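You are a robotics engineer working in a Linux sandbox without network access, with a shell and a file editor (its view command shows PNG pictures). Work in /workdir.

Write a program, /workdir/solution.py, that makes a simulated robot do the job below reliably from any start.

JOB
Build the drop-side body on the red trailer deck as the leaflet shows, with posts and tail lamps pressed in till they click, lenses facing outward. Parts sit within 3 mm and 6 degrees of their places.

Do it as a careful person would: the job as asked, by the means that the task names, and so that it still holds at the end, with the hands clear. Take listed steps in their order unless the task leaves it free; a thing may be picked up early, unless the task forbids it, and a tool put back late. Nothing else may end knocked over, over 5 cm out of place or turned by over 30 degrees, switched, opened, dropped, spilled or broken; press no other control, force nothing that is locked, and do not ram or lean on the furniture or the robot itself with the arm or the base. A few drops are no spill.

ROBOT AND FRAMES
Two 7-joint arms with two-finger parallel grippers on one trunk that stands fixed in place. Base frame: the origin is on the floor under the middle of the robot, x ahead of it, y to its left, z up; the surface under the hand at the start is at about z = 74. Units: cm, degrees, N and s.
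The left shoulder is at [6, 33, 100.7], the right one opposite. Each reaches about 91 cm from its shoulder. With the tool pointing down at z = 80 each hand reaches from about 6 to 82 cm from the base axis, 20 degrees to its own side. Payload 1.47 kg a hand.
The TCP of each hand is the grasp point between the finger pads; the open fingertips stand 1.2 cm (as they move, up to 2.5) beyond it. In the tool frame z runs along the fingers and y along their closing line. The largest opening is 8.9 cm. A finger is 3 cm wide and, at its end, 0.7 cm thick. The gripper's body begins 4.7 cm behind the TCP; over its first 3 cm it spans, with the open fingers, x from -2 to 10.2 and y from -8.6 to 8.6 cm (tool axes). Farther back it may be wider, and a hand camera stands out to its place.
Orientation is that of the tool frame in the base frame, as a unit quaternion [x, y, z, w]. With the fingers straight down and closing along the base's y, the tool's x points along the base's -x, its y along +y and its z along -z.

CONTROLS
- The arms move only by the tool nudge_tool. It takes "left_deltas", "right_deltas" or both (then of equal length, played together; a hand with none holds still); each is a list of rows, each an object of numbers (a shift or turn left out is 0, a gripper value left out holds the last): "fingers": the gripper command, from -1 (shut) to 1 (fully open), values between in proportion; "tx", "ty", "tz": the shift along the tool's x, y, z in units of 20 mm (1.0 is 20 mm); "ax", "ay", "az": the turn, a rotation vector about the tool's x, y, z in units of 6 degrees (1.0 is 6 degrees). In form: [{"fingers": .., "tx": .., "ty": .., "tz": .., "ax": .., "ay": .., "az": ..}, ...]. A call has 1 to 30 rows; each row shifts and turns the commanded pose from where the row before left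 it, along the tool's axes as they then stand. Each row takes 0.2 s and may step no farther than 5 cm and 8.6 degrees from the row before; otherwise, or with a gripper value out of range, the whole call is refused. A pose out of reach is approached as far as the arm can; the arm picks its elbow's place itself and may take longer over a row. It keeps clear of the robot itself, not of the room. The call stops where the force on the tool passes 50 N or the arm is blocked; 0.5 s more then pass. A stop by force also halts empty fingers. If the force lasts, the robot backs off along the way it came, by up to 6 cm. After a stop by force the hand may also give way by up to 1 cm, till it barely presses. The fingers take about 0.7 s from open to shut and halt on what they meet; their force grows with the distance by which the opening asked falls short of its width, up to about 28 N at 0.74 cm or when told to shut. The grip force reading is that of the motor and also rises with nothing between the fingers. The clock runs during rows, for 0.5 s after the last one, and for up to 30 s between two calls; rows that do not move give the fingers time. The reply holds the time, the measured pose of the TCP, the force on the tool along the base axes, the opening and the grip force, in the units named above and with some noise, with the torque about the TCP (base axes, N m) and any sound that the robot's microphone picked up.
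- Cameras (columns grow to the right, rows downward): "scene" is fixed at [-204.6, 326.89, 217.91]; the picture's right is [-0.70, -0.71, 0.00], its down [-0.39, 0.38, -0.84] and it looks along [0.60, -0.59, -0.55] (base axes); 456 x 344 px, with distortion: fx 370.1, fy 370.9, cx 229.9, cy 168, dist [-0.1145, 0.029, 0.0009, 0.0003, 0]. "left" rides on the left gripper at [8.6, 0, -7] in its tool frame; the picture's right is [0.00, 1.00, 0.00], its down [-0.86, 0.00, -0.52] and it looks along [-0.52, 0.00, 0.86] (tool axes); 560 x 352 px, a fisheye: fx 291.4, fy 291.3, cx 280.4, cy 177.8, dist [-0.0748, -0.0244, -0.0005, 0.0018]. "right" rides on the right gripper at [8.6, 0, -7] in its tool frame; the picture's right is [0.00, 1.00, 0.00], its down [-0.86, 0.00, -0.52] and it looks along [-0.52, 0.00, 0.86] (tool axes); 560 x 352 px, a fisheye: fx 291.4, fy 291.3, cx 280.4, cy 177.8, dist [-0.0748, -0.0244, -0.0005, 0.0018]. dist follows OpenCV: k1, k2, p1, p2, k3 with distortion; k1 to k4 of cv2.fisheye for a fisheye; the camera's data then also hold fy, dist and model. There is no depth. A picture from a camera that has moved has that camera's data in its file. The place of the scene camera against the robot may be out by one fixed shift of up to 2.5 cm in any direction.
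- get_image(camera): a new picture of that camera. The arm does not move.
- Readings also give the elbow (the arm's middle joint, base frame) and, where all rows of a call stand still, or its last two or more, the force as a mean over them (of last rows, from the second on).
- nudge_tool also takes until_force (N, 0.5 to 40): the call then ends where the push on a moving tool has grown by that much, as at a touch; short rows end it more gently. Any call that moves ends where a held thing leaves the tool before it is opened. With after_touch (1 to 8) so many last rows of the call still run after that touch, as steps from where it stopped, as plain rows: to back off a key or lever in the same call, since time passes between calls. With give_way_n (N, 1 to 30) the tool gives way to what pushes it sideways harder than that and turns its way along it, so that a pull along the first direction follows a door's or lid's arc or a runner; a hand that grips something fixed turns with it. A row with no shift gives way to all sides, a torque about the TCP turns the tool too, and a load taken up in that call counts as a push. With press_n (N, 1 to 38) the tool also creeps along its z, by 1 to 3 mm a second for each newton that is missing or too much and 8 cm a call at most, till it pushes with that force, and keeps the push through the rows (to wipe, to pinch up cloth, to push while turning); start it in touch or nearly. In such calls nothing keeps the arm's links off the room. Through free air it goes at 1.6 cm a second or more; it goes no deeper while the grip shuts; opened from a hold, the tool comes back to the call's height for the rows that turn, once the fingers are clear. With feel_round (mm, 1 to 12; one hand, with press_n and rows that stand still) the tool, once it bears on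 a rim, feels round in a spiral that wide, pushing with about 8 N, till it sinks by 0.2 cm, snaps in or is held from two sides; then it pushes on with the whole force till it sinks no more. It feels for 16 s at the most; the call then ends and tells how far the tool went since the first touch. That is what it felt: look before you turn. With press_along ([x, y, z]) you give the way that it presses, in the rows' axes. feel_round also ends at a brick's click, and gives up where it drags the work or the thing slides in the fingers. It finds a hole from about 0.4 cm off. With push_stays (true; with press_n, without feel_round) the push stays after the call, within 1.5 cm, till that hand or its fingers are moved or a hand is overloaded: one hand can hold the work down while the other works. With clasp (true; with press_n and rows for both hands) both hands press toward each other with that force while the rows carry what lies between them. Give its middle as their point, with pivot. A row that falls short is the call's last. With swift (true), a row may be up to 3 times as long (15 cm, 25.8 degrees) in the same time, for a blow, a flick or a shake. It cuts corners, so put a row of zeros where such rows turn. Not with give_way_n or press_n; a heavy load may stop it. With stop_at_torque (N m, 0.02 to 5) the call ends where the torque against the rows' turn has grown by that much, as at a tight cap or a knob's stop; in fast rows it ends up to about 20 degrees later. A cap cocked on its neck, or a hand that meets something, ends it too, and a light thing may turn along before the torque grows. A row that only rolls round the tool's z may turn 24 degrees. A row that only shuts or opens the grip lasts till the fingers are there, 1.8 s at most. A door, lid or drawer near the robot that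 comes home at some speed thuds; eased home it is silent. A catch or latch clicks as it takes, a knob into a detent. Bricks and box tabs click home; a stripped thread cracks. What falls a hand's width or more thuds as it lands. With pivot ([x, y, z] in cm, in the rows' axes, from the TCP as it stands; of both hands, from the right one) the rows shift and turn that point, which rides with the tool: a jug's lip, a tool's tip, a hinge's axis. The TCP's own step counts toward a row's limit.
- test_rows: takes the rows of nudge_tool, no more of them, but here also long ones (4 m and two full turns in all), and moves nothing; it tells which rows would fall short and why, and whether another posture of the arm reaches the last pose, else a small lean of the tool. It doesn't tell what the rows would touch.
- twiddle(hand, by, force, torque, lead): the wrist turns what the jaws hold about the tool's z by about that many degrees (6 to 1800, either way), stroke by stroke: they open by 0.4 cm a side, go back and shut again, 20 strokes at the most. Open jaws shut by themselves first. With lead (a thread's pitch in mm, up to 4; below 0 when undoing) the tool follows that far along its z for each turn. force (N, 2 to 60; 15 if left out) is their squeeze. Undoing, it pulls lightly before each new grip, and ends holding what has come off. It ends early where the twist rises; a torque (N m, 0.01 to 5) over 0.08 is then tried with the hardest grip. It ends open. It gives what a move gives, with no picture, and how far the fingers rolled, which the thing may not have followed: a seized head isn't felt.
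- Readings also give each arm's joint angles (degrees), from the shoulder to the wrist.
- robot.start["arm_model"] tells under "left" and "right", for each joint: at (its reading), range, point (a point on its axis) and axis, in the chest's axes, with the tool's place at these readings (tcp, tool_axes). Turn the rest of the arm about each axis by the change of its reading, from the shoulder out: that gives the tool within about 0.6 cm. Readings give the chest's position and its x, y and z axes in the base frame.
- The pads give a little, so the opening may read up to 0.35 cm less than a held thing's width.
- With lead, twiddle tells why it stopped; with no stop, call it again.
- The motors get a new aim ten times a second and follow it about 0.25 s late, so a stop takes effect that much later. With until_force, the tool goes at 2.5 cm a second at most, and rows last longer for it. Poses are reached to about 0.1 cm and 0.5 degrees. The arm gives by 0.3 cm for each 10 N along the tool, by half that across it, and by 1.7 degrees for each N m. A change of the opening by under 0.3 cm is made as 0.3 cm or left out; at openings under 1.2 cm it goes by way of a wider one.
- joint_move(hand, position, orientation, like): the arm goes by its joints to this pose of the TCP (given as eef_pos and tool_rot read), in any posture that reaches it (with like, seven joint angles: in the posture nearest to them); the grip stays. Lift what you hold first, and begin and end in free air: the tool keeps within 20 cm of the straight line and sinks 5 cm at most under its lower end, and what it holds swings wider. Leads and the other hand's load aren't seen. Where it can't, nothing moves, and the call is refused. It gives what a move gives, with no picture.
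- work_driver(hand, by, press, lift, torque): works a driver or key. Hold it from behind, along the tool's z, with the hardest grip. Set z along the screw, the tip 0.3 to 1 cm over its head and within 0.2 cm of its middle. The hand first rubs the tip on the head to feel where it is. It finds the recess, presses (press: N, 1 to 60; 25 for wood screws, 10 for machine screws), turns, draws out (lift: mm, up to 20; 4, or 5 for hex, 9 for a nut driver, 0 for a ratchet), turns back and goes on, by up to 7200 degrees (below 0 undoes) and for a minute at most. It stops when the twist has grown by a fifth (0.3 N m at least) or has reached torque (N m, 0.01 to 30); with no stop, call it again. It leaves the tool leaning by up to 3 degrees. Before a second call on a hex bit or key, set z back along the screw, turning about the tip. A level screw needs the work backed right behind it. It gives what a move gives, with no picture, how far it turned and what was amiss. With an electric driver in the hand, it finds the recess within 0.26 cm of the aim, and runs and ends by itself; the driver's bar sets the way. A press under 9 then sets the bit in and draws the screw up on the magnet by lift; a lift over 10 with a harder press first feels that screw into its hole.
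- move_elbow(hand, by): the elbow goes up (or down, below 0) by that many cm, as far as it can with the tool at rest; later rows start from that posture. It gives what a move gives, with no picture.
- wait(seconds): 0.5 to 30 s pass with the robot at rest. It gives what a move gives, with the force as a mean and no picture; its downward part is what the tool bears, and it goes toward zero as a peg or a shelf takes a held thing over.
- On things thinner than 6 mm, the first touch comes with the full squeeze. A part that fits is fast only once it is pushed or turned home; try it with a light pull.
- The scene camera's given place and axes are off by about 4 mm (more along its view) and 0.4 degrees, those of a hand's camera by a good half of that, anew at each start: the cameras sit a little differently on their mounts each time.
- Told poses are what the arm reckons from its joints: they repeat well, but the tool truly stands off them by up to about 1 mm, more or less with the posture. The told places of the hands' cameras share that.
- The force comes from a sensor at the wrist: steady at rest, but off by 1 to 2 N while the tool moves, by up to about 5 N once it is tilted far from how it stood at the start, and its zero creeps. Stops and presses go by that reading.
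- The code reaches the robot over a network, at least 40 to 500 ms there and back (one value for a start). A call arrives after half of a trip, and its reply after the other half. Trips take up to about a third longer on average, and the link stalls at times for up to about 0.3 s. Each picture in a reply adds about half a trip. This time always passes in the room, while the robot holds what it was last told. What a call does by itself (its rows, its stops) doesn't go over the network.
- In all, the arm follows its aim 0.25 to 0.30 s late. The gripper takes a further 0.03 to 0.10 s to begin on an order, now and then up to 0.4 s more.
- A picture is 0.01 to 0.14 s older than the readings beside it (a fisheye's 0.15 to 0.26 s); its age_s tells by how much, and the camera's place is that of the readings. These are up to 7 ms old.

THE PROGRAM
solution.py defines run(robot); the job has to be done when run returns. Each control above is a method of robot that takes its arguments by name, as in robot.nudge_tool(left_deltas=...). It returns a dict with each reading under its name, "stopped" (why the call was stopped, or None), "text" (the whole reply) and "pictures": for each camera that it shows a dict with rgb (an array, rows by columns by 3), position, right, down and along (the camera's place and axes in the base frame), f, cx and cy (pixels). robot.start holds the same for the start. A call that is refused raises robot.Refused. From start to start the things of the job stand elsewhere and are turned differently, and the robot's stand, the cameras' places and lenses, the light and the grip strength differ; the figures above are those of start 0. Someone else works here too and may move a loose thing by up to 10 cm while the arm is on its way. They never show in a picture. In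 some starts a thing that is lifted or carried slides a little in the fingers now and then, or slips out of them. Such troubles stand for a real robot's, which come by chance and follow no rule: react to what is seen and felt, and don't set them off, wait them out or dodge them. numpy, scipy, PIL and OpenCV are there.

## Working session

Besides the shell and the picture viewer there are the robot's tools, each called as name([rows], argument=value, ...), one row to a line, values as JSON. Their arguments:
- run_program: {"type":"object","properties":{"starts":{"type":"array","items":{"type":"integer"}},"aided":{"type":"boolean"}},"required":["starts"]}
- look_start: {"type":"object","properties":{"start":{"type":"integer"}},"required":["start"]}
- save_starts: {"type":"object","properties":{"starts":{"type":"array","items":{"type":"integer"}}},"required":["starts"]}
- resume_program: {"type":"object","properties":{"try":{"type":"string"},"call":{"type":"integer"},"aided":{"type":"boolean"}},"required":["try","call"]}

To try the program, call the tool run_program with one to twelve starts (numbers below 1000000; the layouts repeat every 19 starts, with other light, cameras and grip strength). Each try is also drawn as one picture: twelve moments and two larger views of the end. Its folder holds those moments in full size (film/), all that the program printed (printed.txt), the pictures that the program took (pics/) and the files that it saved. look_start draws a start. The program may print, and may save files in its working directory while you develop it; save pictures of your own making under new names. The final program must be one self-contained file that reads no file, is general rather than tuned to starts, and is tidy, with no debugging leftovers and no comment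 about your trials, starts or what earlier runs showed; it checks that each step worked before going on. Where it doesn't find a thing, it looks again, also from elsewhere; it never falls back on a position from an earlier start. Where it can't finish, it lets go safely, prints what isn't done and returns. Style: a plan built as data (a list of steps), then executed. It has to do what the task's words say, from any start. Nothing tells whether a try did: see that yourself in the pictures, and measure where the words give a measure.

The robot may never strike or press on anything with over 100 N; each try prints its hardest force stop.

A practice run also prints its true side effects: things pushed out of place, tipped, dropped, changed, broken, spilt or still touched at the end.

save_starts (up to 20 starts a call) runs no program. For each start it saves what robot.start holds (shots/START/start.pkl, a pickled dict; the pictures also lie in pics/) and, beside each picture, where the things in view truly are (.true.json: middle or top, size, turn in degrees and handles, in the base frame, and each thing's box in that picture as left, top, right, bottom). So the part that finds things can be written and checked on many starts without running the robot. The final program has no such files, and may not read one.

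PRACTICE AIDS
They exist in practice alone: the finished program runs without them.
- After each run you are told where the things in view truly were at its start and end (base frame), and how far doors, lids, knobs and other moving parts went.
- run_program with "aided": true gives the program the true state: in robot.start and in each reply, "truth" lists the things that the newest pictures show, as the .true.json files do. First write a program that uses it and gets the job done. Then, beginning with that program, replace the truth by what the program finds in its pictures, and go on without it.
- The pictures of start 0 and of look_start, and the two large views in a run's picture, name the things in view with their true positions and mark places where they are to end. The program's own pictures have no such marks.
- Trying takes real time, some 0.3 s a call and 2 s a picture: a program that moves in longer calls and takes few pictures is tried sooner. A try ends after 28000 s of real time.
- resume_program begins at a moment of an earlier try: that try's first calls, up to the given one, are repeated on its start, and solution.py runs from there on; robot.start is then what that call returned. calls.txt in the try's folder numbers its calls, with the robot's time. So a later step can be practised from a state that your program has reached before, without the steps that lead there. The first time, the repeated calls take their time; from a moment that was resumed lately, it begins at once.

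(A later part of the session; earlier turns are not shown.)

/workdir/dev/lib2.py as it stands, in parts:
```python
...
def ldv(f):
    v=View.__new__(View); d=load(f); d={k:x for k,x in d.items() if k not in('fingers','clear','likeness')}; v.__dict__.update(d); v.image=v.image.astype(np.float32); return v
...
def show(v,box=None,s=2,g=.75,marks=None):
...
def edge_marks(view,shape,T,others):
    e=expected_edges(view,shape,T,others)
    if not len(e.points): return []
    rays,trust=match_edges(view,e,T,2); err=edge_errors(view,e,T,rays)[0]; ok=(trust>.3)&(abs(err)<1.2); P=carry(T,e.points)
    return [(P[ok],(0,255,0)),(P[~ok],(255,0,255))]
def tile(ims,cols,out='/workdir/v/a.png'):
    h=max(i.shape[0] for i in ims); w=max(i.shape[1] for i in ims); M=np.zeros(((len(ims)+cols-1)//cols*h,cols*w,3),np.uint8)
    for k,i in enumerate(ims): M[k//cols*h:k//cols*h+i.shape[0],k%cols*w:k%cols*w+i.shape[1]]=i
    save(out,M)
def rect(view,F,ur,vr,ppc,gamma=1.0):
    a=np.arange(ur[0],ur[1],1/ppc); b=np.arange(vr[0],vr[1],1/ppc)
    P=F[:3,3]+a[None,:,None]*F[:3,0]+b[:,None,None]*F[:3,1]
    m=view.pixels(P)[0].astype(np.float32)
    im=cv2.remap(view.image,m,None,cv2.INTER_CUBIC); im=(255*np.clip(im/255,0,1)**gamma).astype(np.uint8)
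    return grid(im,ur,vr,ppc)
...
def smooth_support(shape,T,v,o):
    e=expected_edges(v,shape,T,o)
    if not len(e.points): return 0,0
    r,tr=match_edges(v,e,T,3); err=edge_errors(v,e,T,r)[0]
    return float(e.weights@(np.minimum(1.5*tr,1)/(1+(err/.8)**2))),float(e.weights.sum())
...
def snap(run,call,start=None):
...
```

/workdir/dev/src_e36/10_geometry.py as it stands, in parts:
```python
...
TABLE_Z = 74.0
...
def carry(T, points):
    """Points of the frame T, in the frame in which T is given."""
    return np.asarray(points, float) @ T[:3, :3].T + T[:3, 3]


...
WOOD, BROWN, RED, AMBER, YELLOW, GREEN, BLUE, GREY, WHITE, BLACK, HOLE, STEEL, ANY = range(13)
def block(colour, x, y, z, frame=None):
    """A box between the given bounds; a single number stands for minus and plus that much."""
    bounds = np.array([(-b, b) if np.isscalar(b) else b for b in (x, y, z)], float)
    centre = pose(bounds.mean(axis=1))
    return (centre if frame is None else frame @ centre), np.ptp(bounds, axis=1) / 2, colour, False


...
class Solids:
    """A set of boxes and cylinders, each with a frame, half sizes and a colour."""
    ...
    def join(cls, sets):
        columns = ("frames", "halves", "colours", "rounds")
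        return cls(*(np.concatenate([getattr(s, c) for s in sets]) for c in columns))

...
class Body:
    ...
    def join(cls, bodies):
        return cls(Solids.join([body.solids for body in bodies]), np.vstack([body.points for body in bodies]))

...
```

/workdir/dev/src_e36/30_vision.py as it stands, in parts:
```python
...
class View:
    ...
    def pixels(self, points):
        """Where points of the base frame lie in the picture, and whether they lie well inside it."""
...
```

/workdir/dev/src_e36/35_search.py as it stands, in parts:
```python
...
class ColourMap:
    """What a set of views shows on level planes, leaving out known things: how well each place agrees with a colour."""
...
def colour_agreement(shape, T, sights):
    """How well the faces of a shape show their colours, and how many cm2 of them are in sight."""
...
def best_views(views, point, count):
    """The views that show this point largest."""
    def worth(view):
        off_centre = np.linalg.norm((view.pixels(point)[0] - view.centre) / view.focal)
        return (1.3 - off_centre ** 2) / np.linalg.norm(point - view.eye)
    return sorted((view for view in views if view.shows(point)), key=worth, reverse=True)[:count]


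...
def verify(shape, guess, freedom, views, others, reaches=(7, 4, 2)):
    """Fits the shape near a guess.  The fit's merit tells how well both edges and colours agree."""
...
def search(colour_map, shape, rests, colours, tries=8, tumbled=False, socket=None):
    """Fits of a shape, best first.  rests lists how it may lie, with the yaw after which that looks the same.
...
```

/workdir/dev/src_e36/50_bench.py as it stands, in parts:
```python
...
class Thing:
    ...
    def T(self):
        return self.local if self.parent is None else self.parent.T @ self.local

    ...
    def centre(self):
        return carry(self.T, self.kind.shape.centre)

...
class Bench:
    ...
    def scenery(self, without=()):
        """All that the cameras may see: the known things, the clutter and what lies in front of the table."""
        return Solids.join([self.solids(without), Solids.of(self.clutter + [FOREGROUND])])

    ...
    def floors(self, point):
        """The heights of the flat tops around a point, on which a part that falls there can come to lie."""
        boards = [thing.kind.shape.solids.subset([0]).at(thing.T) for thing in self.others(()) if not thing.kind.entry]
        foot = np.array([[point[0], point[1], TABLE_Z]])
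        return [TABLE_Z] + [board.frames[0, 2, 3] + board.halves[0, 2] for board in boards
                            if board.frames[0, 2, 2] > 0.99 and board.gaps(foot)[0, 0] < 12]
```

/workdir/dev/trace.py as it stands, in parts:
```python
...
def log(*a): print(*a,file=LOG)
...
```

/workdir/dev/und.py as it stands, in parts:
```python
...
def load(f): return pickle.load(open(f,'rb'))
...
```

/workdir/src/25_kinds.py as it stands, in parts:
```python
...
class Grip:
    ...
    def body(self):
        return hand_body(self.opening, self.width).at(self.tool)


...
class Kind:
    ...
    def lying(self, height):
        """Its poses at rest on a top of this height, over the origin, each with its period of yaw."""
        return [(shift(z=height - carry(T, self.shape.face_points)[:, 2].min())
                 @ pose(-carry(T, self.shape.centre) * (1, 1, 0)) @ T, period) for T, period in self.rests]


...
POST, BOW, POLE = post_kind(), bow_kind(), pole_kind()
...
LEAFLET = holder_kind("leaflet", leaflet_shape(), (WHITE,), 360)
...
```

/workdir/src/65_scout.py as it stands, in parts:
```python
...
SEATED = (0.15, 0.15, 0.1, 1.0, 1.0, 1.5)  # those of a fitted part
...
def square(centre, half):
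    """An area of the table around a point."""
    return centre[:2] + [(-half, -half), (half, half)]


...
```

View /workdir/runs/044_start116/film.png

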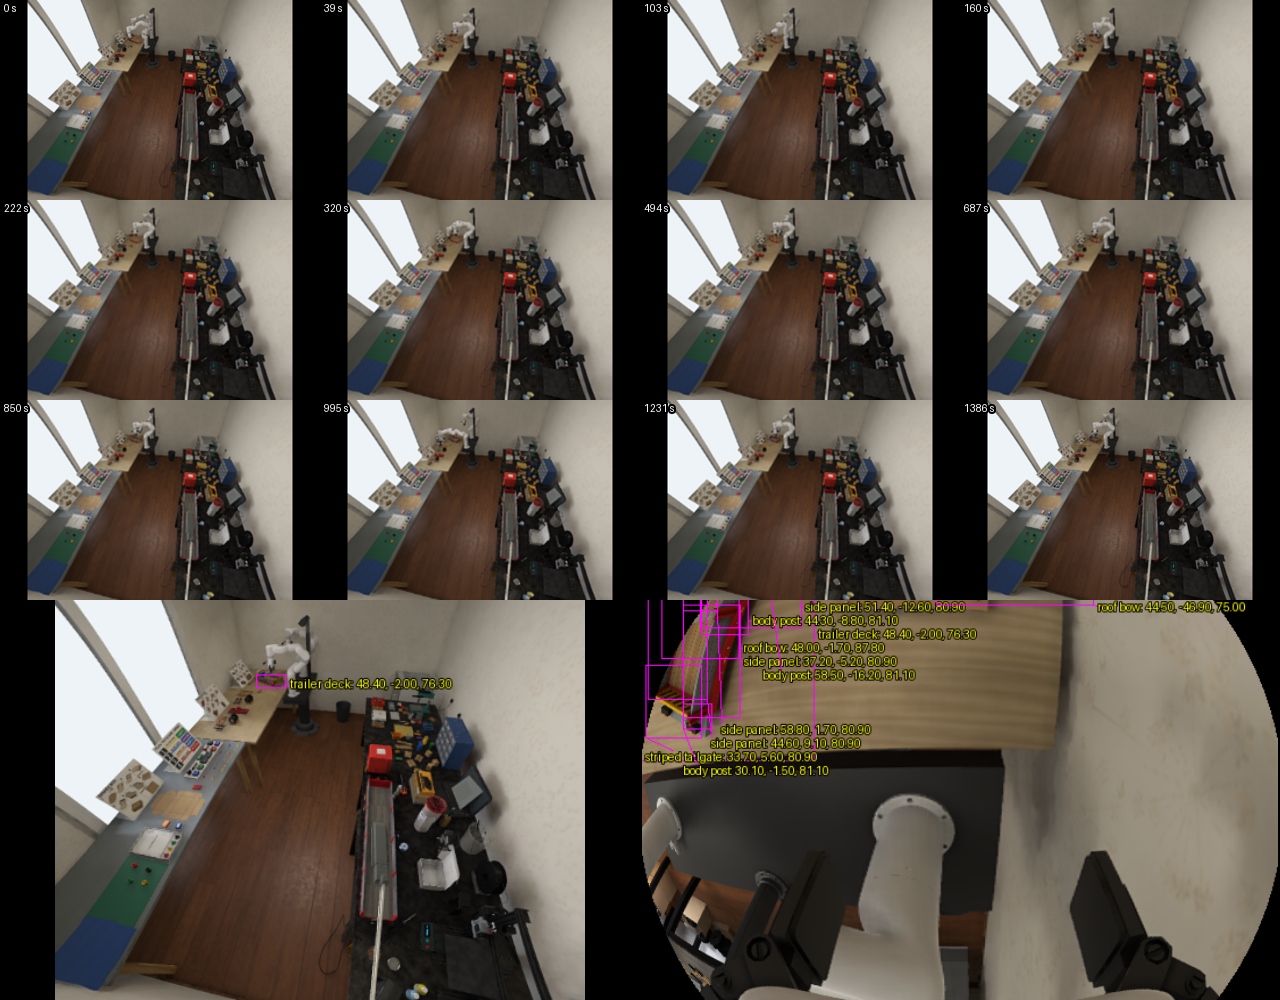

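```bash
cd /workdir/dev && cat > y79.py <<'E'
from lib2 import *
run='044_start116'
B=snap(run,586); b=B.bench; part=[t for t in b.things if t.lost][0]; shape=part.kind.shape
print(b.clutter[0])
known=b.scenery(without=[part]); centre=np.r_[part.centre[:2],76]
rests=[r for h in b.floors(centre) for r in part.kind.lying(h)]
import copy
for ids in ((119,120,121),(119,121,122,123)):
  vs=[ldv(f"/workdir/runs/{run}/v_{i:03d}.pkl") for i in ids]
  for gap in (0,3,5):
    edge=load(f'/workdir/runs/{run}/s_0586.pkl')['voxels']['edge']
    b.clutter[0]=block(ANY,(-30,120),(edge-20,edge-gap),(TABLE_Z-4,200)); known=b.scenery(without=[part])
    cm=ColourMap(vs,known,square(centre,16+shape.radius)); so=part.socket[0].T@part.socket[1]
    fits=search(cm,shape,rests,part.kind.colours,tumbled=True,socket=so); print(edge,gap,[('%.2f %.2f %.0f'%(f.merit,f.support,f.amount),carry(f.T,shape.centre),f.T[2,:3],carry(f.T,shape.body.points)[:,1].min().round(1)) for f in fits[:3]])
E
OMP_NUM_THREADS=1 python y79.py
```

```text
(array([[  1. ,   0. ,   0. ,  45. ],
       [  0. ,   1. ,   0. , -63.6],
       [  0. ,   0. ,   1. , 135. ],
       [  0. ,   0. ,   0. ,   1. ]]), array([75., 10., 65.]), 12, False)
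-53.59999999999968 0 [('0.41 0.51 287', array([ 45.47, -46.35,  78.73]), array([-0.31, -0.88,  0.37]), np.float64(-53.8)), ('0.40 0.49 296', array([ 45.47, -46.35,  78.72]), array([0.31, 0.88, 0.36]), np.float64(-53.8)), ('0.21 0.43 265', array([ 44.05, -45.36,  74.65]), array([-0.,  1.,  0.]), np.float64(-53.5))]
-53.59999999999968 3 [('0.52 0.67 263', array([ 44.68, -47.01,  75.59]), array([-0.,  1.,  0.]), np.float64(-54.9)), ('0.46 0.59 232', array([ 44.48, -47.12,  74.65]), array([0., 1., 0.]), np.float64(-55.1)), ('0.22 0.35 249', array([ 43.97, -47.01,  75.6 ]), array([-0.,  1., -0.]), np.float64(-55.3))]
-53.59999999999968 5 [('0.52 0.66 265', array([ 44.68, -47.01,  75.59]), array([-0.,  1.,  0.]), np.float64(-54.9)), ('0.46 0.59 179', array([ 61.29, -50.63,  80.57]), array([ 0.76,  0.39, -0.51]), np.float64(-53.9)), ('0.46 0.59 232', array([ 44.48, -47.12,  74.65]), array([0., 1., 0.]), np.float64(-55.1))]
-53.59999999999968 0 [('0.16 0.34 390', array([ 44.  , -45.34,  74.66]), array([-0.,  1.,  0.]), np.float64(-53.4)), ('0.11 0.25 371', array([ 38.63, -45.13,  74.65]), array([0., 1., 0.]), np.float64(-53.9)), ('0.10 0.27 479', array([ 44.1 , -44.28,  75.59]), array([0., 1., 0.]), np.float64(-52.5))]
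-53.59999999999968 3 [('0.59 0.71 408', array([ 44.61, -46.98,  75.05]), array([ 0.09, -1.  ,  0.01]), np.float64(-54.9)), ('0.50 0.60 453', array([ 44.61, -46.97,  75.38]), array([-0.05,  1.  ,  0.02]), np.float64(-54.9)), ('0.41 0.52 377', array([ 44.5 , -47.05,  74.65]), array([-0.,  1.,  0.]), np.float64(-55.0))]
-53.59999999999968 5 [('0.41 0.52 377', array([ 44.5 , -47.05,  74.65]), array([-0.,  1.,  0.]), np.float64(-55.0)), ('0.39 0.51 448', array([ 44.77, -46.99,  75.59]), array([-0.,  1.,  0.]), np.float64(-54.9)), ('0.19 0.30 350', array([ 45.66, -50.22,  74.64]), array([-0.,  1.,  0.]), np.float64(-57.8))]
```

```bash
cd /workdir/dev && cat > y80.py <<'E'
from lib2 import *
for run,ids in (('044_start116',range(119,134)),):
  vs=[ldv(f"/workdir/runs/{run}/v_{i:03d}.pkl") for i in ids]; vs=[v for v in vs if v.hand=='right']
  X,Z=np.meshgrid(np.arange(20,90,.15),np.arange(78,100,.15))
  for y in np.arange(-52,-62,-.5):
    P=np.dstack([X,np.full(X.shape,y),Z]); ims=[]
    for v in vs:
        px,ins=v.pixels(P); g=cv2.remap(np.log(v.image[...,0]+5)-np.log(v.image[...,2]+5)*2,px.astype(np.float32),None,cv2.INTER_LINEAR)
        br=cv2.remap(v.image.sum(2),px.astype(np.float32),None,cv2.INTER_LINEAR); ins=cv2.erode((ins&(br>.8*np.median(br[ins]) if ins.any() else ins)).astype(np.uint8),np.ones((21,21)))>0
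        h=cv2.GaussianBlur(g,(0,0),1.5)-cv2.GaussianBlur(g,(0,0),5); ims.append((np.clip(h,-.01,.01),ins))
    c=[np.corrcoef(a[m&n],b[m&n])[0,1] for (a,m),(b,n) in itertools.combinations(ims,2) if (m&n).sum()>3000]
    print(y,len(c),'%.3f'%np.mean(c))
E
OMP_NUM_THREADS=1 python y80.py; cat ../src/60_routes.py ../src/62_travel.py
```

```text
-52.0 27 0.055
-52.5 29 0.062
-53.0 35 0.101
-53.5 37 0.151
-54.0 35 0.238
-54.5 34 0.417
-55.0 31 0.608
-55.5 31 0.450
-56.0 30 0.244
-56.5 30 0.141
-57.0 28 0.088
-57.5 25 0.069
-58.0 25 0.048
-58.5 23 0.036
-59.0 23 0.020
-59.5 21 0.025
-60.0 21 0.032
-60.5 21 0.038
-61.0 20 0.030
-61.5 20 0.020


# ---------------------------------------------------------------- the way of a part to its seat

PASS_COST, REST_COST, DRAG_COST, FAILURE_COST = 20.0, 25.0, 5.0, 15.0
HARD, DEAREST = 25.0, 200.0  # the costs of a hard route and of one that is not tried
MIDDLE = np.array([46.0, 0.0])  # of the area that both hands reach well
EASY_REACH = 66.0  # from a shoulder, for a hand that points down
COMB_SHIFTS = sorted((np.array([x, y, 0.0]) for x in range(0, -13, -2) for y in range(-12, 13, 2) if x or y),
                     key=np.linalg.norm)


@dataclass(eq=False)
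class Move:
    """One act of one arm: "take", "offer", "rest", "drag", "sweep" or "seat", with the part at the given pose."""
    act: str
    arm: Arm
    grip: Grip
    place: np.ndarray
    seat: np.ndarray = None


def hover(tool):
    """The pose from which a hand looks before it goes in."""
    return shift(-2, 0, 3) @ tool @ shift(z=-5)


def threshold(tool):
    """The pose from which a hand goes straight in."""
    return tool @ shift(z=-3)


def strains(arm, tools, lift=3.0):
    """How hard it is for the arm to come to each of these poses and to rise from it."""
    tools = np.array(tools).reshape(-1, 4, 4)
    from_berth = [np.linalg.norm((tools @ shift(z=z) - arm.partner.berth)[:, :2, 3], axis=1) for z in (0, -WRIST)]
    costs, usable = np.full(len(tools), np.inf), (tools[:, 2, 2] < 0.1) & (np.minimum(*from_berth) > 18)
    tools = tools[usable]
    stages = np.stack([tools, hover(tools), shift(z=lift) @ tools])
    camera_low = np.maximum(0, -tools[:, 2, 0])
    costs[usable] = arm.kinematics.solve(stages)[1].reshape(3, -1).max(axis=0) + 6 * camera_low
    return costs


def has_room(grip, place, room):
    """Whether a hand can come to this grip on a part at this place."""
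    tool = place @ grip.tool
    hand = hand_body(grip.opening)
    return not any(body.touches(room) for body in (grip.body.at(place), hand.at(threshold(tool)), hand.at(hover(tool))))


class Router:
    """Searches for the cheapest moves that bring a part to one of the seats.

    A part goes there in one hand if it can; else it is passed to the other hand or laid down and taken anew.
    """

    def __init__(self, bench, part, seats, shunned=()):
        self.bench, self.part, self.seats, self.shunned = bench, part, seats, shunned
        self.grips, self.room = part.kind.grips, bench.room(without=[part])
        self.verdicts = {}

    def route(self):
        """The cost and the moves; no moves if there is no way."""
        queue, order, reached = [], itertools.count(), set()

        def extend(route, cost, options):
            for extra, moves in options:
                if cost + extra < DEAREST:
                    heapq.heappush(queue, (cost + extra, next(order), route, moves))

        arm = self.part.parent
        if isinstance(arm, Arm):
            extend([], 0.0, self.onward(arm, arm.grip, FAILURE_COST * len(self.shunned)))
        else:
            extend([], 0.0, self.takes(self.part.T))
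        while queue:
            cost, _, route, moves = heapq.heappop(queue)
            first, last = moves[0], moves[-1]
            state = (last.arm, last.grip.hold) if last.act == "take" else id(last.place)
            if state in reached or not self.is_free(last):
                continue
            if first.place is None:
                extend(route, cost, self.meetings(*moves))
            elif last.act == "seat":
                return cost, route + moves
            else:
                reached.add(state)
                options = self.onward(last.arm, last.grip) if last.act == "take" else self.takes(last.place)
                extend(route + moves, cost, options)
        return np.inf, []

    def is_free(self, move):
        if move not in self.verdicts:
            self.verdicts[move] = has_room(move.grip, move.place, self.room)
        return self.verdicts[move]

    def toll(self, grip):
        """What a grip costs for having failed before."""
        return FAILURE_COST * self.shunned.count(grip)

    def takes(self, place):
        """The ways to take the part from this place, with their costs."""
        return [(strain + grip.cost + self.toll(grip), [Move("take", arm, grip, place)]) for arm in self.bench.arms
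                for grip, strain in zip(self.grips, strains(arm, [place @ grip.tool for grip in self.grips]))]

    @cached_property
    def seatings(self):
        """For each arm and hold: the ways to seat the part, with their costs."""
        seatings = defaultdict(list)
        for arm, seat in itertools.product(self.bench.arms, self.seats):
            place = self.bench.deck.T @ seat
            tools = place @ np.array([grip.tool for grip in self.grips])
            lean = np.degrees(np.arccos(np.clip(-tools[:, 2, 2], -1, 1)))
            for grip, cost in zip(self.grips, strains(arm, tools, self.part.kind.entry + 2) + (lean / 12) ** 2):
                if cost < DEAREST:
                    seatings[arm, grip.hold].append((cost + self.toll(grip), Move("seat", arm, grip, place, seat)))
        return seatings

    def best_seating(self, arm, grip):
        """The cheapest way to seat the part from this grip: a list of one or none."""
        options = sorted(self.seatings[arm, grip.hold], key=lambda option: option[0])
        return list(itertools.islice((option for option in options if self.is_free(option[1])), 1))

    def onward(self, arm, grip, doubt=0.0):
        """What can follow once this arm holds the part by this grip.  Doubt makes passing it on dearer."""
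        options = [(cost, [move]) for cost, move in self.best_seating(arm, grip)]
        for other in self.grips:
            if np.linalg.norm(carry(grip.tool - other.tool, (0, 0, -WRIST))) > 22:  # the wrists keep apart
                passing = [Move("offer", arm, grip, None), Move("take", arm.partner, other, None)]
                options += [(PASS_COST + doubt + cost + other.cost, passing + [move])
                            for cost, move in self.best_seating(arm.partner, other)]
        return options + self.rests(arm, grip, self.rest_places)

    def rests(self, arm, grip, places):
        """The ways to lay the part down at these places, with their costs."""
        moves = [Move("rest", arm, twin, place) for twin in self.grips if twin.hold == grip.hold for place in places]
        costs = REST_COST + strains(arm, [move.place @ move.grip.tool for move in moves])
        return [(cost, [move]) for move, cost in zip(moves, costs) if cost < DEAREST]

    def meetings(self, offer, take, seating):
        """These moves at the best place where both hands can hold the part, with the cost: a list of one or none."""
        if not (has_room_beside(offer.grip, take.grip) and has_room_beside(take.grip, offer.grip)):
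            return []
        wrists = {move.arm.hand: carry(move.grip.tool, (0, 0, -WRIST)) for move in (offer, take)}
        left, right = wrists["left"], wrists["right"]
        middle, across = (offer.grip.tool[:3, 3] + take.grip.tool[:3, 3]) / 2, unit(left - right)
        ahead = unit(np.cross(across, (left + right) / 2 - middle + offer.grip.tool[:3, 0]))
        upright = inverse(pose(middle, np.c_[ahead, across, np.cross(ahead, across)]))
        places = np.array([shift(x, 0, z) @ turn(y=-roll) @ upright
                           for x in (42, 50, 58) for z in (86, 92, 98, 104) for roll in (0, 25, 50)])
        costs = sum(strains(move.arm, places @ move.grip.tool) for move in (offer, take)) / 2
        costs += 0.2 * (places[:, 2, 3] - 86)
        both = Body.join([self.part.kind.shape.body] + [offer.grip.body, take.grip.body])
        for i in np.argsort(costs):
            if costs[i] < DEAREST and not both.at(places[i]).touches(self.room, 3.0):
                return [(costs[i], [replace(offer, place=places[i]), replace(take, place=places[i]), seating])]
        return []

    @cached_property
    def free_spots(self):
        """Spots of the table or of the deck's planks that have room for the part."""
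        spots = [np.array([x, y, TABLE_Z]) for x in range(36, 67, 5) for y in range(-30, 31, 5)]
        spots += [carry(self.bench.deck.T, (x, 0, 0)) for x in (-8, 0, 8)]
        ring = np.array([(r * np.cos(a), r * np.sin(a), z) for r in np.arange(0, self.part.kind.shape.radius + 3.5)
                         for a in spaced(np.pi, 0.25) for z in (0.5, 3.0)])
        spots.sort(key=lambda spot: np.linalg.norm(spot[:2] - MIDDLE))
        return list(itertools.islice((spot for spot in spots if not self.room.solids.meet(spot + ring, 0.3)), 2))

    @cached_property
    def rest_places(self):
        """Poses in which the part could be laid down."""
        return [shift(*spot[:2]) @ turn(z=yaw) @ rest for spot in self.free_spots
                for rest, period in self.part.kind.lying(spot[2] + 0.04) for yaw in range(0, period, 30)]


def has_room_beside(grip, other):
    """Whether a hand can come to one grip of a part while the other hand has the other grip."""
    hand = hand_body(grip.opening)
    stages = (grip.body, hand.at(threshold(grip.tool)), hand.at(grip.tool @ shift(z=-7)))
    return not any(body.touches(other.body) for body in stages)


def drag_corner(by):
    """A holder is pulled aside first and then nearer, and pushed back the other way round."""
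    return by * ((1, 0, 0) if by[0] > 0 else (0, 1, 0))


def drags(bench, holder, shifts, leaning=()):
    """For each of these shifts by which a hand can drag the holder, from under the leaning parts: the move."""
    around, nearby = bench.room(without=[*bench.family(holder), *leaning]), bench.room(without=[holder])
    body, grips = bench.shape_of(holder).body, holder.kind.grips
    takes = [(strain + grip.cost, Move("drag", arm, grip, holder.T)) for arm in bench.arms
             for grip, strain in zip(grips, strains(arm, [holder.T @ grip.tool for grip in grips])) if strain < DEAREST]
    takes = [move for _, move in sorted(takes, key=lambda option: option[0]) if has_room(move.grip, move.place, nearby)]
    for by in shifts:
        corner = drag_corner(by)
        way = (by, (by + corner) / 2, corner, corner / 2)
        if not any(body.at(moved(holder.T, stage + 0.7 * UP)).touches(around, 0.4) for stage in way):
            ends = (replace(take, place=moved(take.place, by)) for take in takes)
            yield from itertools.islice((move for move in ends if has_room(move.grip, move.place, around)
                                         and strains(move.arm, move.place @ move.grip.tool)[0] < DEAREST), 1)


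def plan_clearing(bench, part):
    """A drag of the comb away from a loose part that it hems in."""
    comb, points = bench.comb, carry(part.T, part.kind.shape.body.points)
    solids = bench.shape_of(comb).solids.at(comb.T)

    def gap(by):
        return min(solids.gaps(points - by).min(), 9.0)

    now = gap(0)
    shifts = [by for by in COMB_SHIFTS if now < 3 and gap(by) > now + 3 and gap(drag_corner(by) / 2) > now - 0.1]
    shifts.sort(key=lambda by: 0.2 * np.linalg.norm(by) - gap(by))
    return list(itertools.islice(drags(bench, comb, shifts, [part]), 1))


def open_ground(bench, part, room):
    """The shifts that take a loose part away from what hems it in and into easy reach, best first."""
    points = carry(part.T, part.kind.shape.body.points) + 0.4 * UP
    solids = room.solids.subset(room.solids.gaps(part.centre[None])[:, 0] < part.kind.shape.radius + 16)
    tightest, worths = min(0.0, solids.gaps(points).min()) - 0.1, []
    for length, bearing in itertools.product((3, 5, 8), range(0, 360, 15)):
        by = carry(turn(z=bearing), (length, 0, 0))
        if not any(solids.meet(points + share * by, tightest) for share in (0.15, 0.3, 0.5, 0.75, 1)):
            centre = part.centre + by + 0.4 * UP
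            floor = centre[2] - solids.cast(centre, -UP[None])[0][0]
            higher = solids.subset(solids.bounds()[1][:, 2] > floor + 0.5)
            landed = points + by + (floor - points[:, 2].min()) * UP
            clearance = min(higher.gaps(landed + rise * UP).min(initial=6.0) for rise in (0, 2, 4))
            remote = max(0.0, np.linalg.norm(centre[:2] - MIDDLE) - 15)
            reach = min(np.linalg.norm((centre - arm.kinematics.shoulder)[:2]) for arm in bench.arms)
            stretch = max(0.0, reach - EASY_REACH)
            worths.append((clearance - 0.2 * length - 0.2 * remote - 0.7 * stretch, by))
    return [by for _, by in sorted(worths, key=lambda option: -option[0])]


def pokes(part):
    """Ways to set the shut fingers on top of a part: pairs of the point touched and the grip."""
    shape, tips = part.kind.shape, [(x, y, fingertip(0)) for x in (-HALF_FINGER, HALF_FINGER) for y in (-0.7, 0.7)]
    tops = carry(part.T, shape.face_points)[shape.face_normals @ part.T[2, :3] > 0.4]
    tops = tops[np.argsort(-tops[:, 2])]
    cells = np.rint((tops - part.centre)[:, :2] / (0.3 + shape.radius / 5))
    tops = tops[np.unique(cells, axis=0, return_index=True)[1]]
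    heart = carry(part.T, np.average(shape.face_points, axis=0, weights=shape.face_areas))
    leans = [(0, 0), (0, -25), (0, 25), (0, -45), (0, 45), (-22, 0), (22, 0)]
    for yaw, lean in itertools.product(range(0, 360, 30), leans):
        tool = turn(z=yaw) @ turn(*lean) @ DOWN
        corners = carry(tool, tips)
        lowest = corners[corners[:, 2] < corners[:, 2].min() + 0.05].mean(axis=0)
        for top in tops:
            cost = (np.hypot(*lean) / 18) ** 2 + 5 * np.linalg.norm((top - heart)[:2])
            yield top, Grip(inverse(part.T) @ moved(tool, top + 0.2 * UP - lowest), 0.0, cost, play=0.0)


def plan_sweep(bench, part):
    """A move that pulls a part for which there is no grip into the open, with the shut fingers pressed on it."""
    solids, room = part.kind.shape.solids.at(part.T), bench.room(without=[part])
    tops, grips = zip(*pokes(part))
    options = [(strain + grip.cost, top, Move("sweep", arm, grip, part.T)) for arm in bench.arms
               for top, grip, strain in zip(tops, grips, strains(arm, [part.T @ grip.tool for grip in grips]))]
    options = sorted((option for option in options if option[0] < DEAREST), key=lambda option: option[0])
    options = list(itertools.islice((option for option in options if has_room(option[2].grip, part.T, room)), 80))
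    for by in open_ground(bench, part, room)[:12]:
        def risk(option):
            """Its cost, raised if the fingers would leave the part by sliding a little."""
            return option[0] + 40 * max(0.0, solids.gaps((option[1] + unit(by) - 0.2 * UP)[None]).min())

        end = moved(part.T, by)
        for _, _, move in sorted(options, key=risk)[:12]:
            if (all(has_room(move.grip, between(part.T, end, share), room) for share in (0.5, 1))
                    and strains(move.arm, end @ move.grip.tool)[0] < DEAREST):
                return [replace(move, place=end)]
    return []


def plan_set_down(bench, arm):
    """A move that rids the hand of its load on a free spot: in one of the part's rests, or else just as it hangs."""
    part, router = arm.load, Router(bench, arm.load, [])
    foot = np.r_[part.centre[:2], carry(part.T, part.kind.shape.face_points)[:, 2].min()]
    hanging = [pose(spot) @ turn(z=yaw) @ pose(-foot) @ part.T
               for spot in router.free_spots for yaw in range(0, 360, 30)]
    for places in (router.rest_places, hanging):
        for _, moves in sorted(router.rests(arm, arm.grip, places), key=lambda option: option[0]):
            if router.is_free(moves[0]):
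                return moves
    return []


def plan_moves(bench, part, seats, shunned=()):
    """The next moves for a part: its route to a seat or, where that is hard, a drag of the comb that eases it."""
    cost, moves = Router(bench, part, seats, shunned).route()
    comb = bench.comb
    hard_in_comb = part.parent is comb and cost > HARD
    if hard_in_comb or not (moves or isinstance(part.parent, Arm)):
        home = comb.T
        for drag in drags(bench, comb, COMB_SHIFTS):
            toll = DRAG_COST + 4 * distance(home, drag.place)
            if cost - toll < (HARD / 3 if hard_in_comb else DEAREST):
                break
            comb.put(drag.place, None)
            eased = Router(bench, part, seats, shunned).route()[0] + toll
            comb.put(home, None)
            cost, moves = min((cost, moves), (eased, [drag]), key=lambda option: option[0])
    return moves


# ---------------------------------------------------------------- getting about

TRUNK = Shape.of([block(ANY, (-20, 14), 24, (60, 150))], 4.0).body
LEEWAY = 0.5  # how far a travelling hand keeps off things if it can


def straight(A, B):
    """Poses along the straight way from A to B."""
    count = 1 + int(max(distance(A, B) / 1.5, angle_between(A, B) / 10))
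    return [between(A, B, (i + 1) / count) for i in range(count)]


def stays_clear(body, room, poses, margin):
    """Whether a body that goes through these poses keeps this margin once it has gained it."""
    return not any(itertools.dropwhile(bool, (body.at(T).touches(room, margin) for T in poses)))


class Pilot:
    """Takes a hand from place to place without touching anything."""

    def __init__(self, bench):
        self.bench = bench

    def room_for(self, arm):
        other_hand = hand_body(round(arm.partner.opening, 1)).at(arm.partner.T)
        return Body.join([self.bench.room(without=[arm.load]), other_hand])

    @staticmethod
    def aloft(arm, T, height, pull):
        """The pose T, raised till all that the hand bears is at this height, and drawn in to within easy reach."""
        T = moved(T, UP * max(0.0, height - arm.body.at(T).points[:, 2].min()))
        inward = np.array([44 - T[0, 3], 22 * arm.side - T[1, 3], 0])
        poses = [moved(T, unit(inward) * min(by, np.linalg.norm(inward))) for by in pull + np.arange(0, 40, 2)]
        joints, strain = arm.kinematics.solve(poses)
        best = int(np.argmin(np.maximum(strain, 15)))
        return poses[best], joints[best], np.isfinite(strain[best])

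    def ways(self, arm, target):
        """Poses over the hand and over its target, with the posture there, between which it can swing freely."""
        room, body = self.room_for(arm), arm.body
        with_trunk = Body.join([room, TRUNK])
        detours = sorted(itertools.product((0, 12), (0, 8, 16, 28), (3, 8, 15)), key=sum)
        for margins, (back, pull, rise) in itertools.product(((LEEWAY, LEEWAY / 2, 0), (0,)), detours):
            ends = [self.aloft(arm, T @ shift(z=-back), self.bench.top() + rise, pull) for T in (arm.aim, target)]
            (first, here, _), (last, there, reached) = ends
            if abs(here - arm.joints).max() > 60:
                here = arm.joints
            swing = arm.kinematics.forward(np.linspace(here, there, 3 + int(abs(there - here).max() / 8)))[0]
            legs = [arm.aim] + straight(arm.aim, first), [target] + straight(target, last)
            if (reached and not any(body.at(T).touches(with_trunk, 1.5) for T in swing[1:])
                    and all(stays_clear(body, room, leg, margin) for leg in legs for margin in margins)):
                yield first, last, there

    def travel(self, arm, target):
        """Brings the hand to the target, which lies in free air."""
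        near = distance(arm.aim, target) < 12 and angle_between(arm.aim, target) < 20
        if not near or any(arm.body.at(T).touches(self.room_for(arm), LEEWAY) for T in straight(arm.aim, target)):
            for first, last, posture in self.ways(arm, target):
                if distance(arm.aim, first) > 0.5:
                    arm.slide(first, pace=2.5)
                if arm.swing(last, posture):
                    break
            else:
                raise Trouble("there is no clear way for the %s hand" % arm.hand)
        for _ in range(2):
            before = arm.aim
            there = distance(before, target) < 0.05 and angle_between(before, target) < 0.3
            if not there and not arm.slide(target, until_force=7):
                arm.slide(before, pace=2.0)
                raise Trouble("the %s hand met something on its way" % arm.hand)

    def park(self, arm):
        if distance(arm.T, arm.berth) > 1:
            self.travel(arm, arm.berth)
```

```bash
cd /workdir/dev && cat > y81.py <<'E'
from lib2 import *
import os
for run in sorted(glob.glob('/workdir/runs/04[234]_*'))[:19]:
  fs=sorted(glob.glob(run+'/v_*.pkl'))
  if not fs: continue
  edge=load(sorted(glob.glob(run+'/s_*.pkl'))[0])['voxels']['edge']
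  vs=[]
  for f in fs[10:]:
    v=ldv(f)
    if v.hand=='right' and v.tool[1,3]<-25 and v.pixels(np.array([[x,edge,80.] for x in (40,55,70)]))[1].any(): vs.append(v)
    if len(vs)>=9: break
  out=[]
  for xr in ((25,55),(55,90)):
    X,Z=np.meshgrid(np.arange(*xr,.15),np.arange(78,96,.15)); sc=[]
    ys=edge+np.arange(1,-4.1,-.33)
    for y in ys:
      P=np.dstack([X,np.full(X.shape,y),Z]); ims=[]
      for v in vs:
        px,ins=v.pixels(P); g=cv2.remap(np.log(v.image[...,0]+5)-np.log(v.image[...,2]+5)*2,px.astype(np.float32),None,cv2.INTER_LINEAR)
        br=cv2.remap(v.image.sum(2),px.astype(np.float32),None,cv2.INTER_LINEAR); ins=cv2.erode((ins&(br>.8*np.median(br[ins]) if ins.any() else ins)).astype(np.uint8),np.ones((21,21)))>0
        h=cv2.GaussianBlur(g,(0,0),1.5)-cv2.GaussianBlur(g,(0,0),5); ims.append((np.clip(h,-.01,.01),ins,v.eye))
      c=[np.corrcoef(a[m&n],b[m&n])[0,1] for (a,m,e),(b,n,e2) in itertools.combinations(ims,2) if (m&n).sum()>2000 and np.linalg.norm(e-e2)>8]
      sc.append(np.mean(c) if c else 0)
    out.append('%.2f (%.2f)'%(ys[np.argmax(sc)]-edge,max(sc)))
  print(run[-12:],'%.1f'%edge,len(vs),out,flush=True)
E
OMP_NUM_THREADS=1 python y81.py
```

```text
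042_start100 -68.8 8 ['-1.31 (0.45)', '-1.31 (0.55)']
042_start101 -54.0 6 ['1.00 (0.00)', '-0.98 (0.63)']
042_start102 -58.0 7 ['1.00 (0.00)', '-1.97 (0.45)']
042_start103 -58.8 3 ['1.00 (0.00)', '-0.98 (0.81)']
042_start104 -68.4 9 ['-1.64 (0.57)', '-1.64 (0.64)']
042_start105 -68.8 8 ['-1.31 (0.35)', '-1.31 (0.55)']
042_start106 -54.0 6 ['1.00 (0.00)', '-0.98 (0.46)']
042_start107 -58.8 6 ['0.67 (0.20)', '1.00 (0.00)']
043_start108 -53.6 3 ['-1.31 (0.55)', '1.00 (0.00)']
043_start109 -54.0 3 ['-0.98 (0.71)', '-0.98 (0.74)']
043_start110 -58.4 8 ['1.00 (0.00)', '-1.97 (0.36)']
043_start111 -58.4 4 ['1.00 (0.00)', '-1.64 (0.58)']
043_start112 -63.6 9 ['-1.31 (0.60)', '-1.31 (0.58)']
043_start113 -58.8 9 ['-1.31 (0.66)', '-1.31 (0.66)']
043_start114 -59.2 4 ['-0.98 (0.48)', '-0.98 (0.67)']
043_start115 -64.0 4 ['-1.31 (0.62)', '0.34 (0.00)']
044_start116 -53.6 9 ['-1.31 (0.51)', '-1.31 (0.62)']
044_start117 -58.8 3 ['1.00 (0.00)', '1.00 (0.00)']
044_start118 -54.0 3 ['1.00 (0.00)', '1.00 (0.00)']
```

```bash
cd /workdir/dev && cat > y82.py <<'E'
from lib2 import *
run='044_start116'
B=snap(run,646); b=B.bench; part=[t for t in b.things if t.kind is BOW and t.parent is None][0]; shape=part.kind.shape
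print(part.centre,[t.T[:3,3] for t in b.things if t.kind is LEAFLET])
known=b.scenery(without=[part]); ims=[]
vs=[ldv(f"/workdir/runs/{run}/v_{i:03d}.pkl") for i in range(119,134)]
f=verify(shape,part.T,SEATED,vs,known,(5,3,2)); print(f.support,f.amount,f.merit)
for v in best_views(vs,part.centre,4):
    o=Solids.join([known,v.fingers]); print(v.name,colour_agreement(shape,part.T,[(v,o)]),smooth_support(shape,part.T,v,o))
    ims.append(show(v,(part.centre,250,200),2.5,marks=[(carry(part.T,shape.body.points),(0,0,255))]+edge_marks(v,shape,part.T,o)))
tile(ims,2)
E
OMP_NUM_THREADS=1 python y82.py
```

```text
[ 93.35 -20.95  78.1 ] [array([82.02,  0.52, 73.96])]
0.5214853044643849 91.82065205303505 0.45577383982541647
133 (0.1216800418326331, 0.7042907685420114) (0.045308188266110654, 5.06760461191614)
130 (0.955062682121915, 11.869631126673776) (10.126177430581071, 25.001318228451172)
121 (0.8434566944995826, 14.757863821385865) (10.205810273699408, 28.99310328608466)
120 (0.8734698690233502, 7.893844902931912) (19.7400047488597, 31.344380082630856)
```

View /workdir/v/a.png

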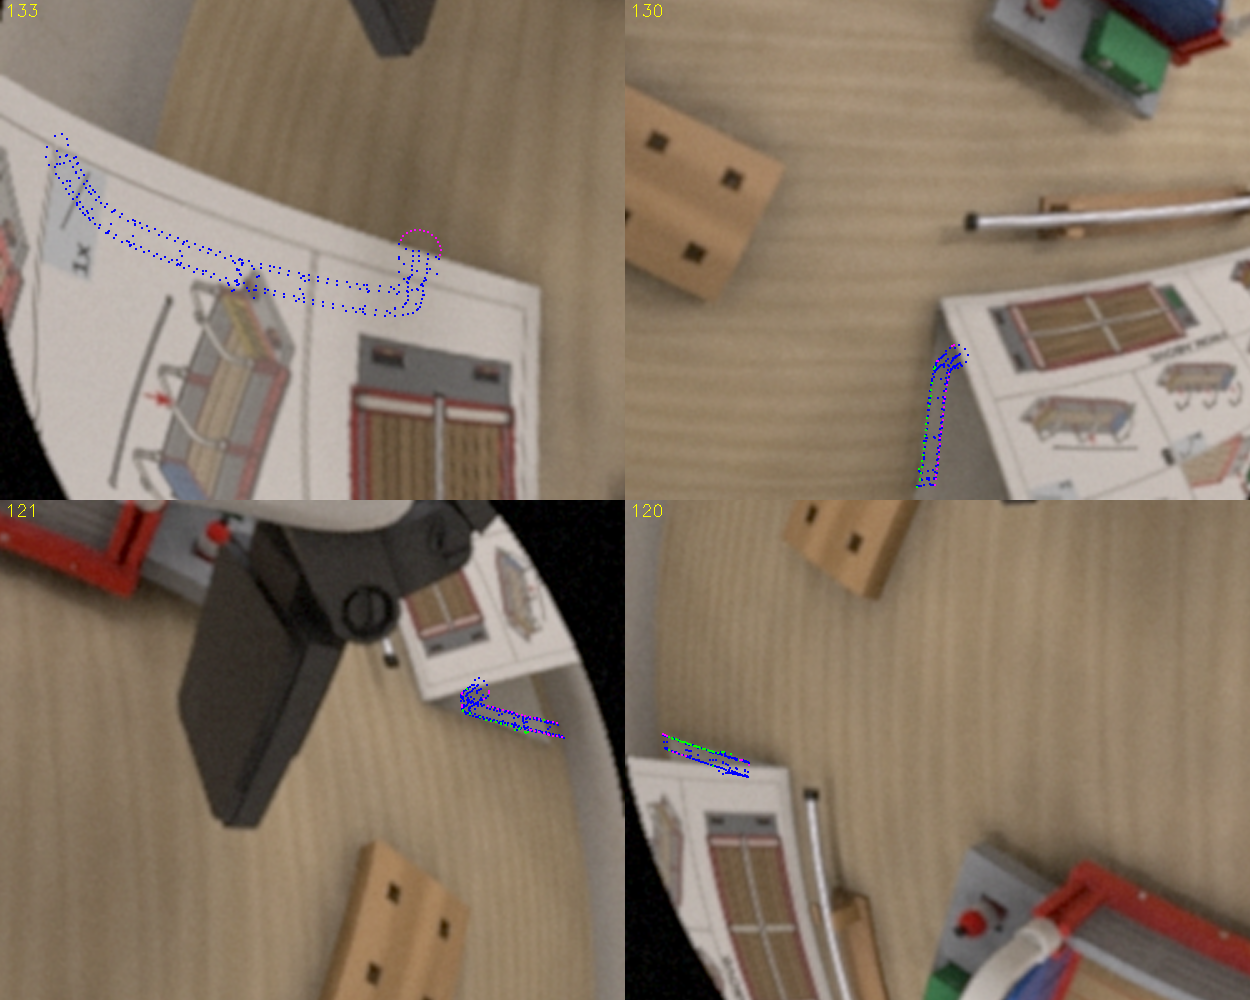

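```bash
cd /workdir && grep -n "def leaflet_shape" -A8 src/20_shapes.py; grep -n "LEAFLET" src/*.py; grep -n "def block" -A14 src/10_geometry.py; cd dev; cat > y83.py <<'E'
from lib2 import *
run='044_start116'
B=snap(run,646); b=B.bench; L=[t for t in b.things if t.kind is LEAFLET][0]
ims=[]
for i in (130,131,129,121,128):
    v=ldv(f"/workdir/runs/{run}/v_{i:03d}.pkl"); ims.append(rect(v,L.T,(-5,30),(-35,35),10,.7))
tile(ims,5)
E
OMP_NUM_THREADS=1 python y83.py
```

```text
104:def leaflet_shape():
105-    return Shape.of([block(WHITE, (0, 0.3), 21.0, (0, 29.8), shift(z=0.6) @ turn(y=29)),
106-                     block(ANY, (0.4, 15.0), 15.0, (0, 0.3))], 0.6)
107-
108-
109-# ---------------------------------------------------------------- the gripper
110-
111-WIDE_OPEN = 8.9
112-HALF_FINGER = 1.5
src/25_kinds.py:197:LEAFLET = holder_kind("leaflet", leaflet_shape(), (WHITE,), 360)
src/35_search.py:276:    shape = LEAFLET.shape
src/50_bench.py:83:        standing = [thing for thing in self.others(self.loads) if thing.kind is not LEAFLET]
src/65_scout.py:155:        bench.add(LEAFLET, find_leaflet(views, bench.solids()).T)
109:def block(colour, x, y, z, frame=None):
110-    """A box between the given bounds; a single number stands for minus and plus that much."""
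111-    bounds = np.array([(-b, b) if np.isscalar(b) else b for b in (x, y, z)], float)
112-    centre = pose(bounds.mean(axis=1))
113-    return (centre if frame is None else frame @ centre), np.ptp(bounds, axis=1) / 2, colour, False
114-
115-
116-def rod(colour, radius, z, frame=None):
117-    """A cylinder along the z axis of its frame."""
118-    return block(colour, radius, radius, z, frame)[:3] + (True,)
119-
120-
121-class Solids:
122-    """A set of boxes and cylinders, each with a frame, half sizes and a colour."""
123-
```

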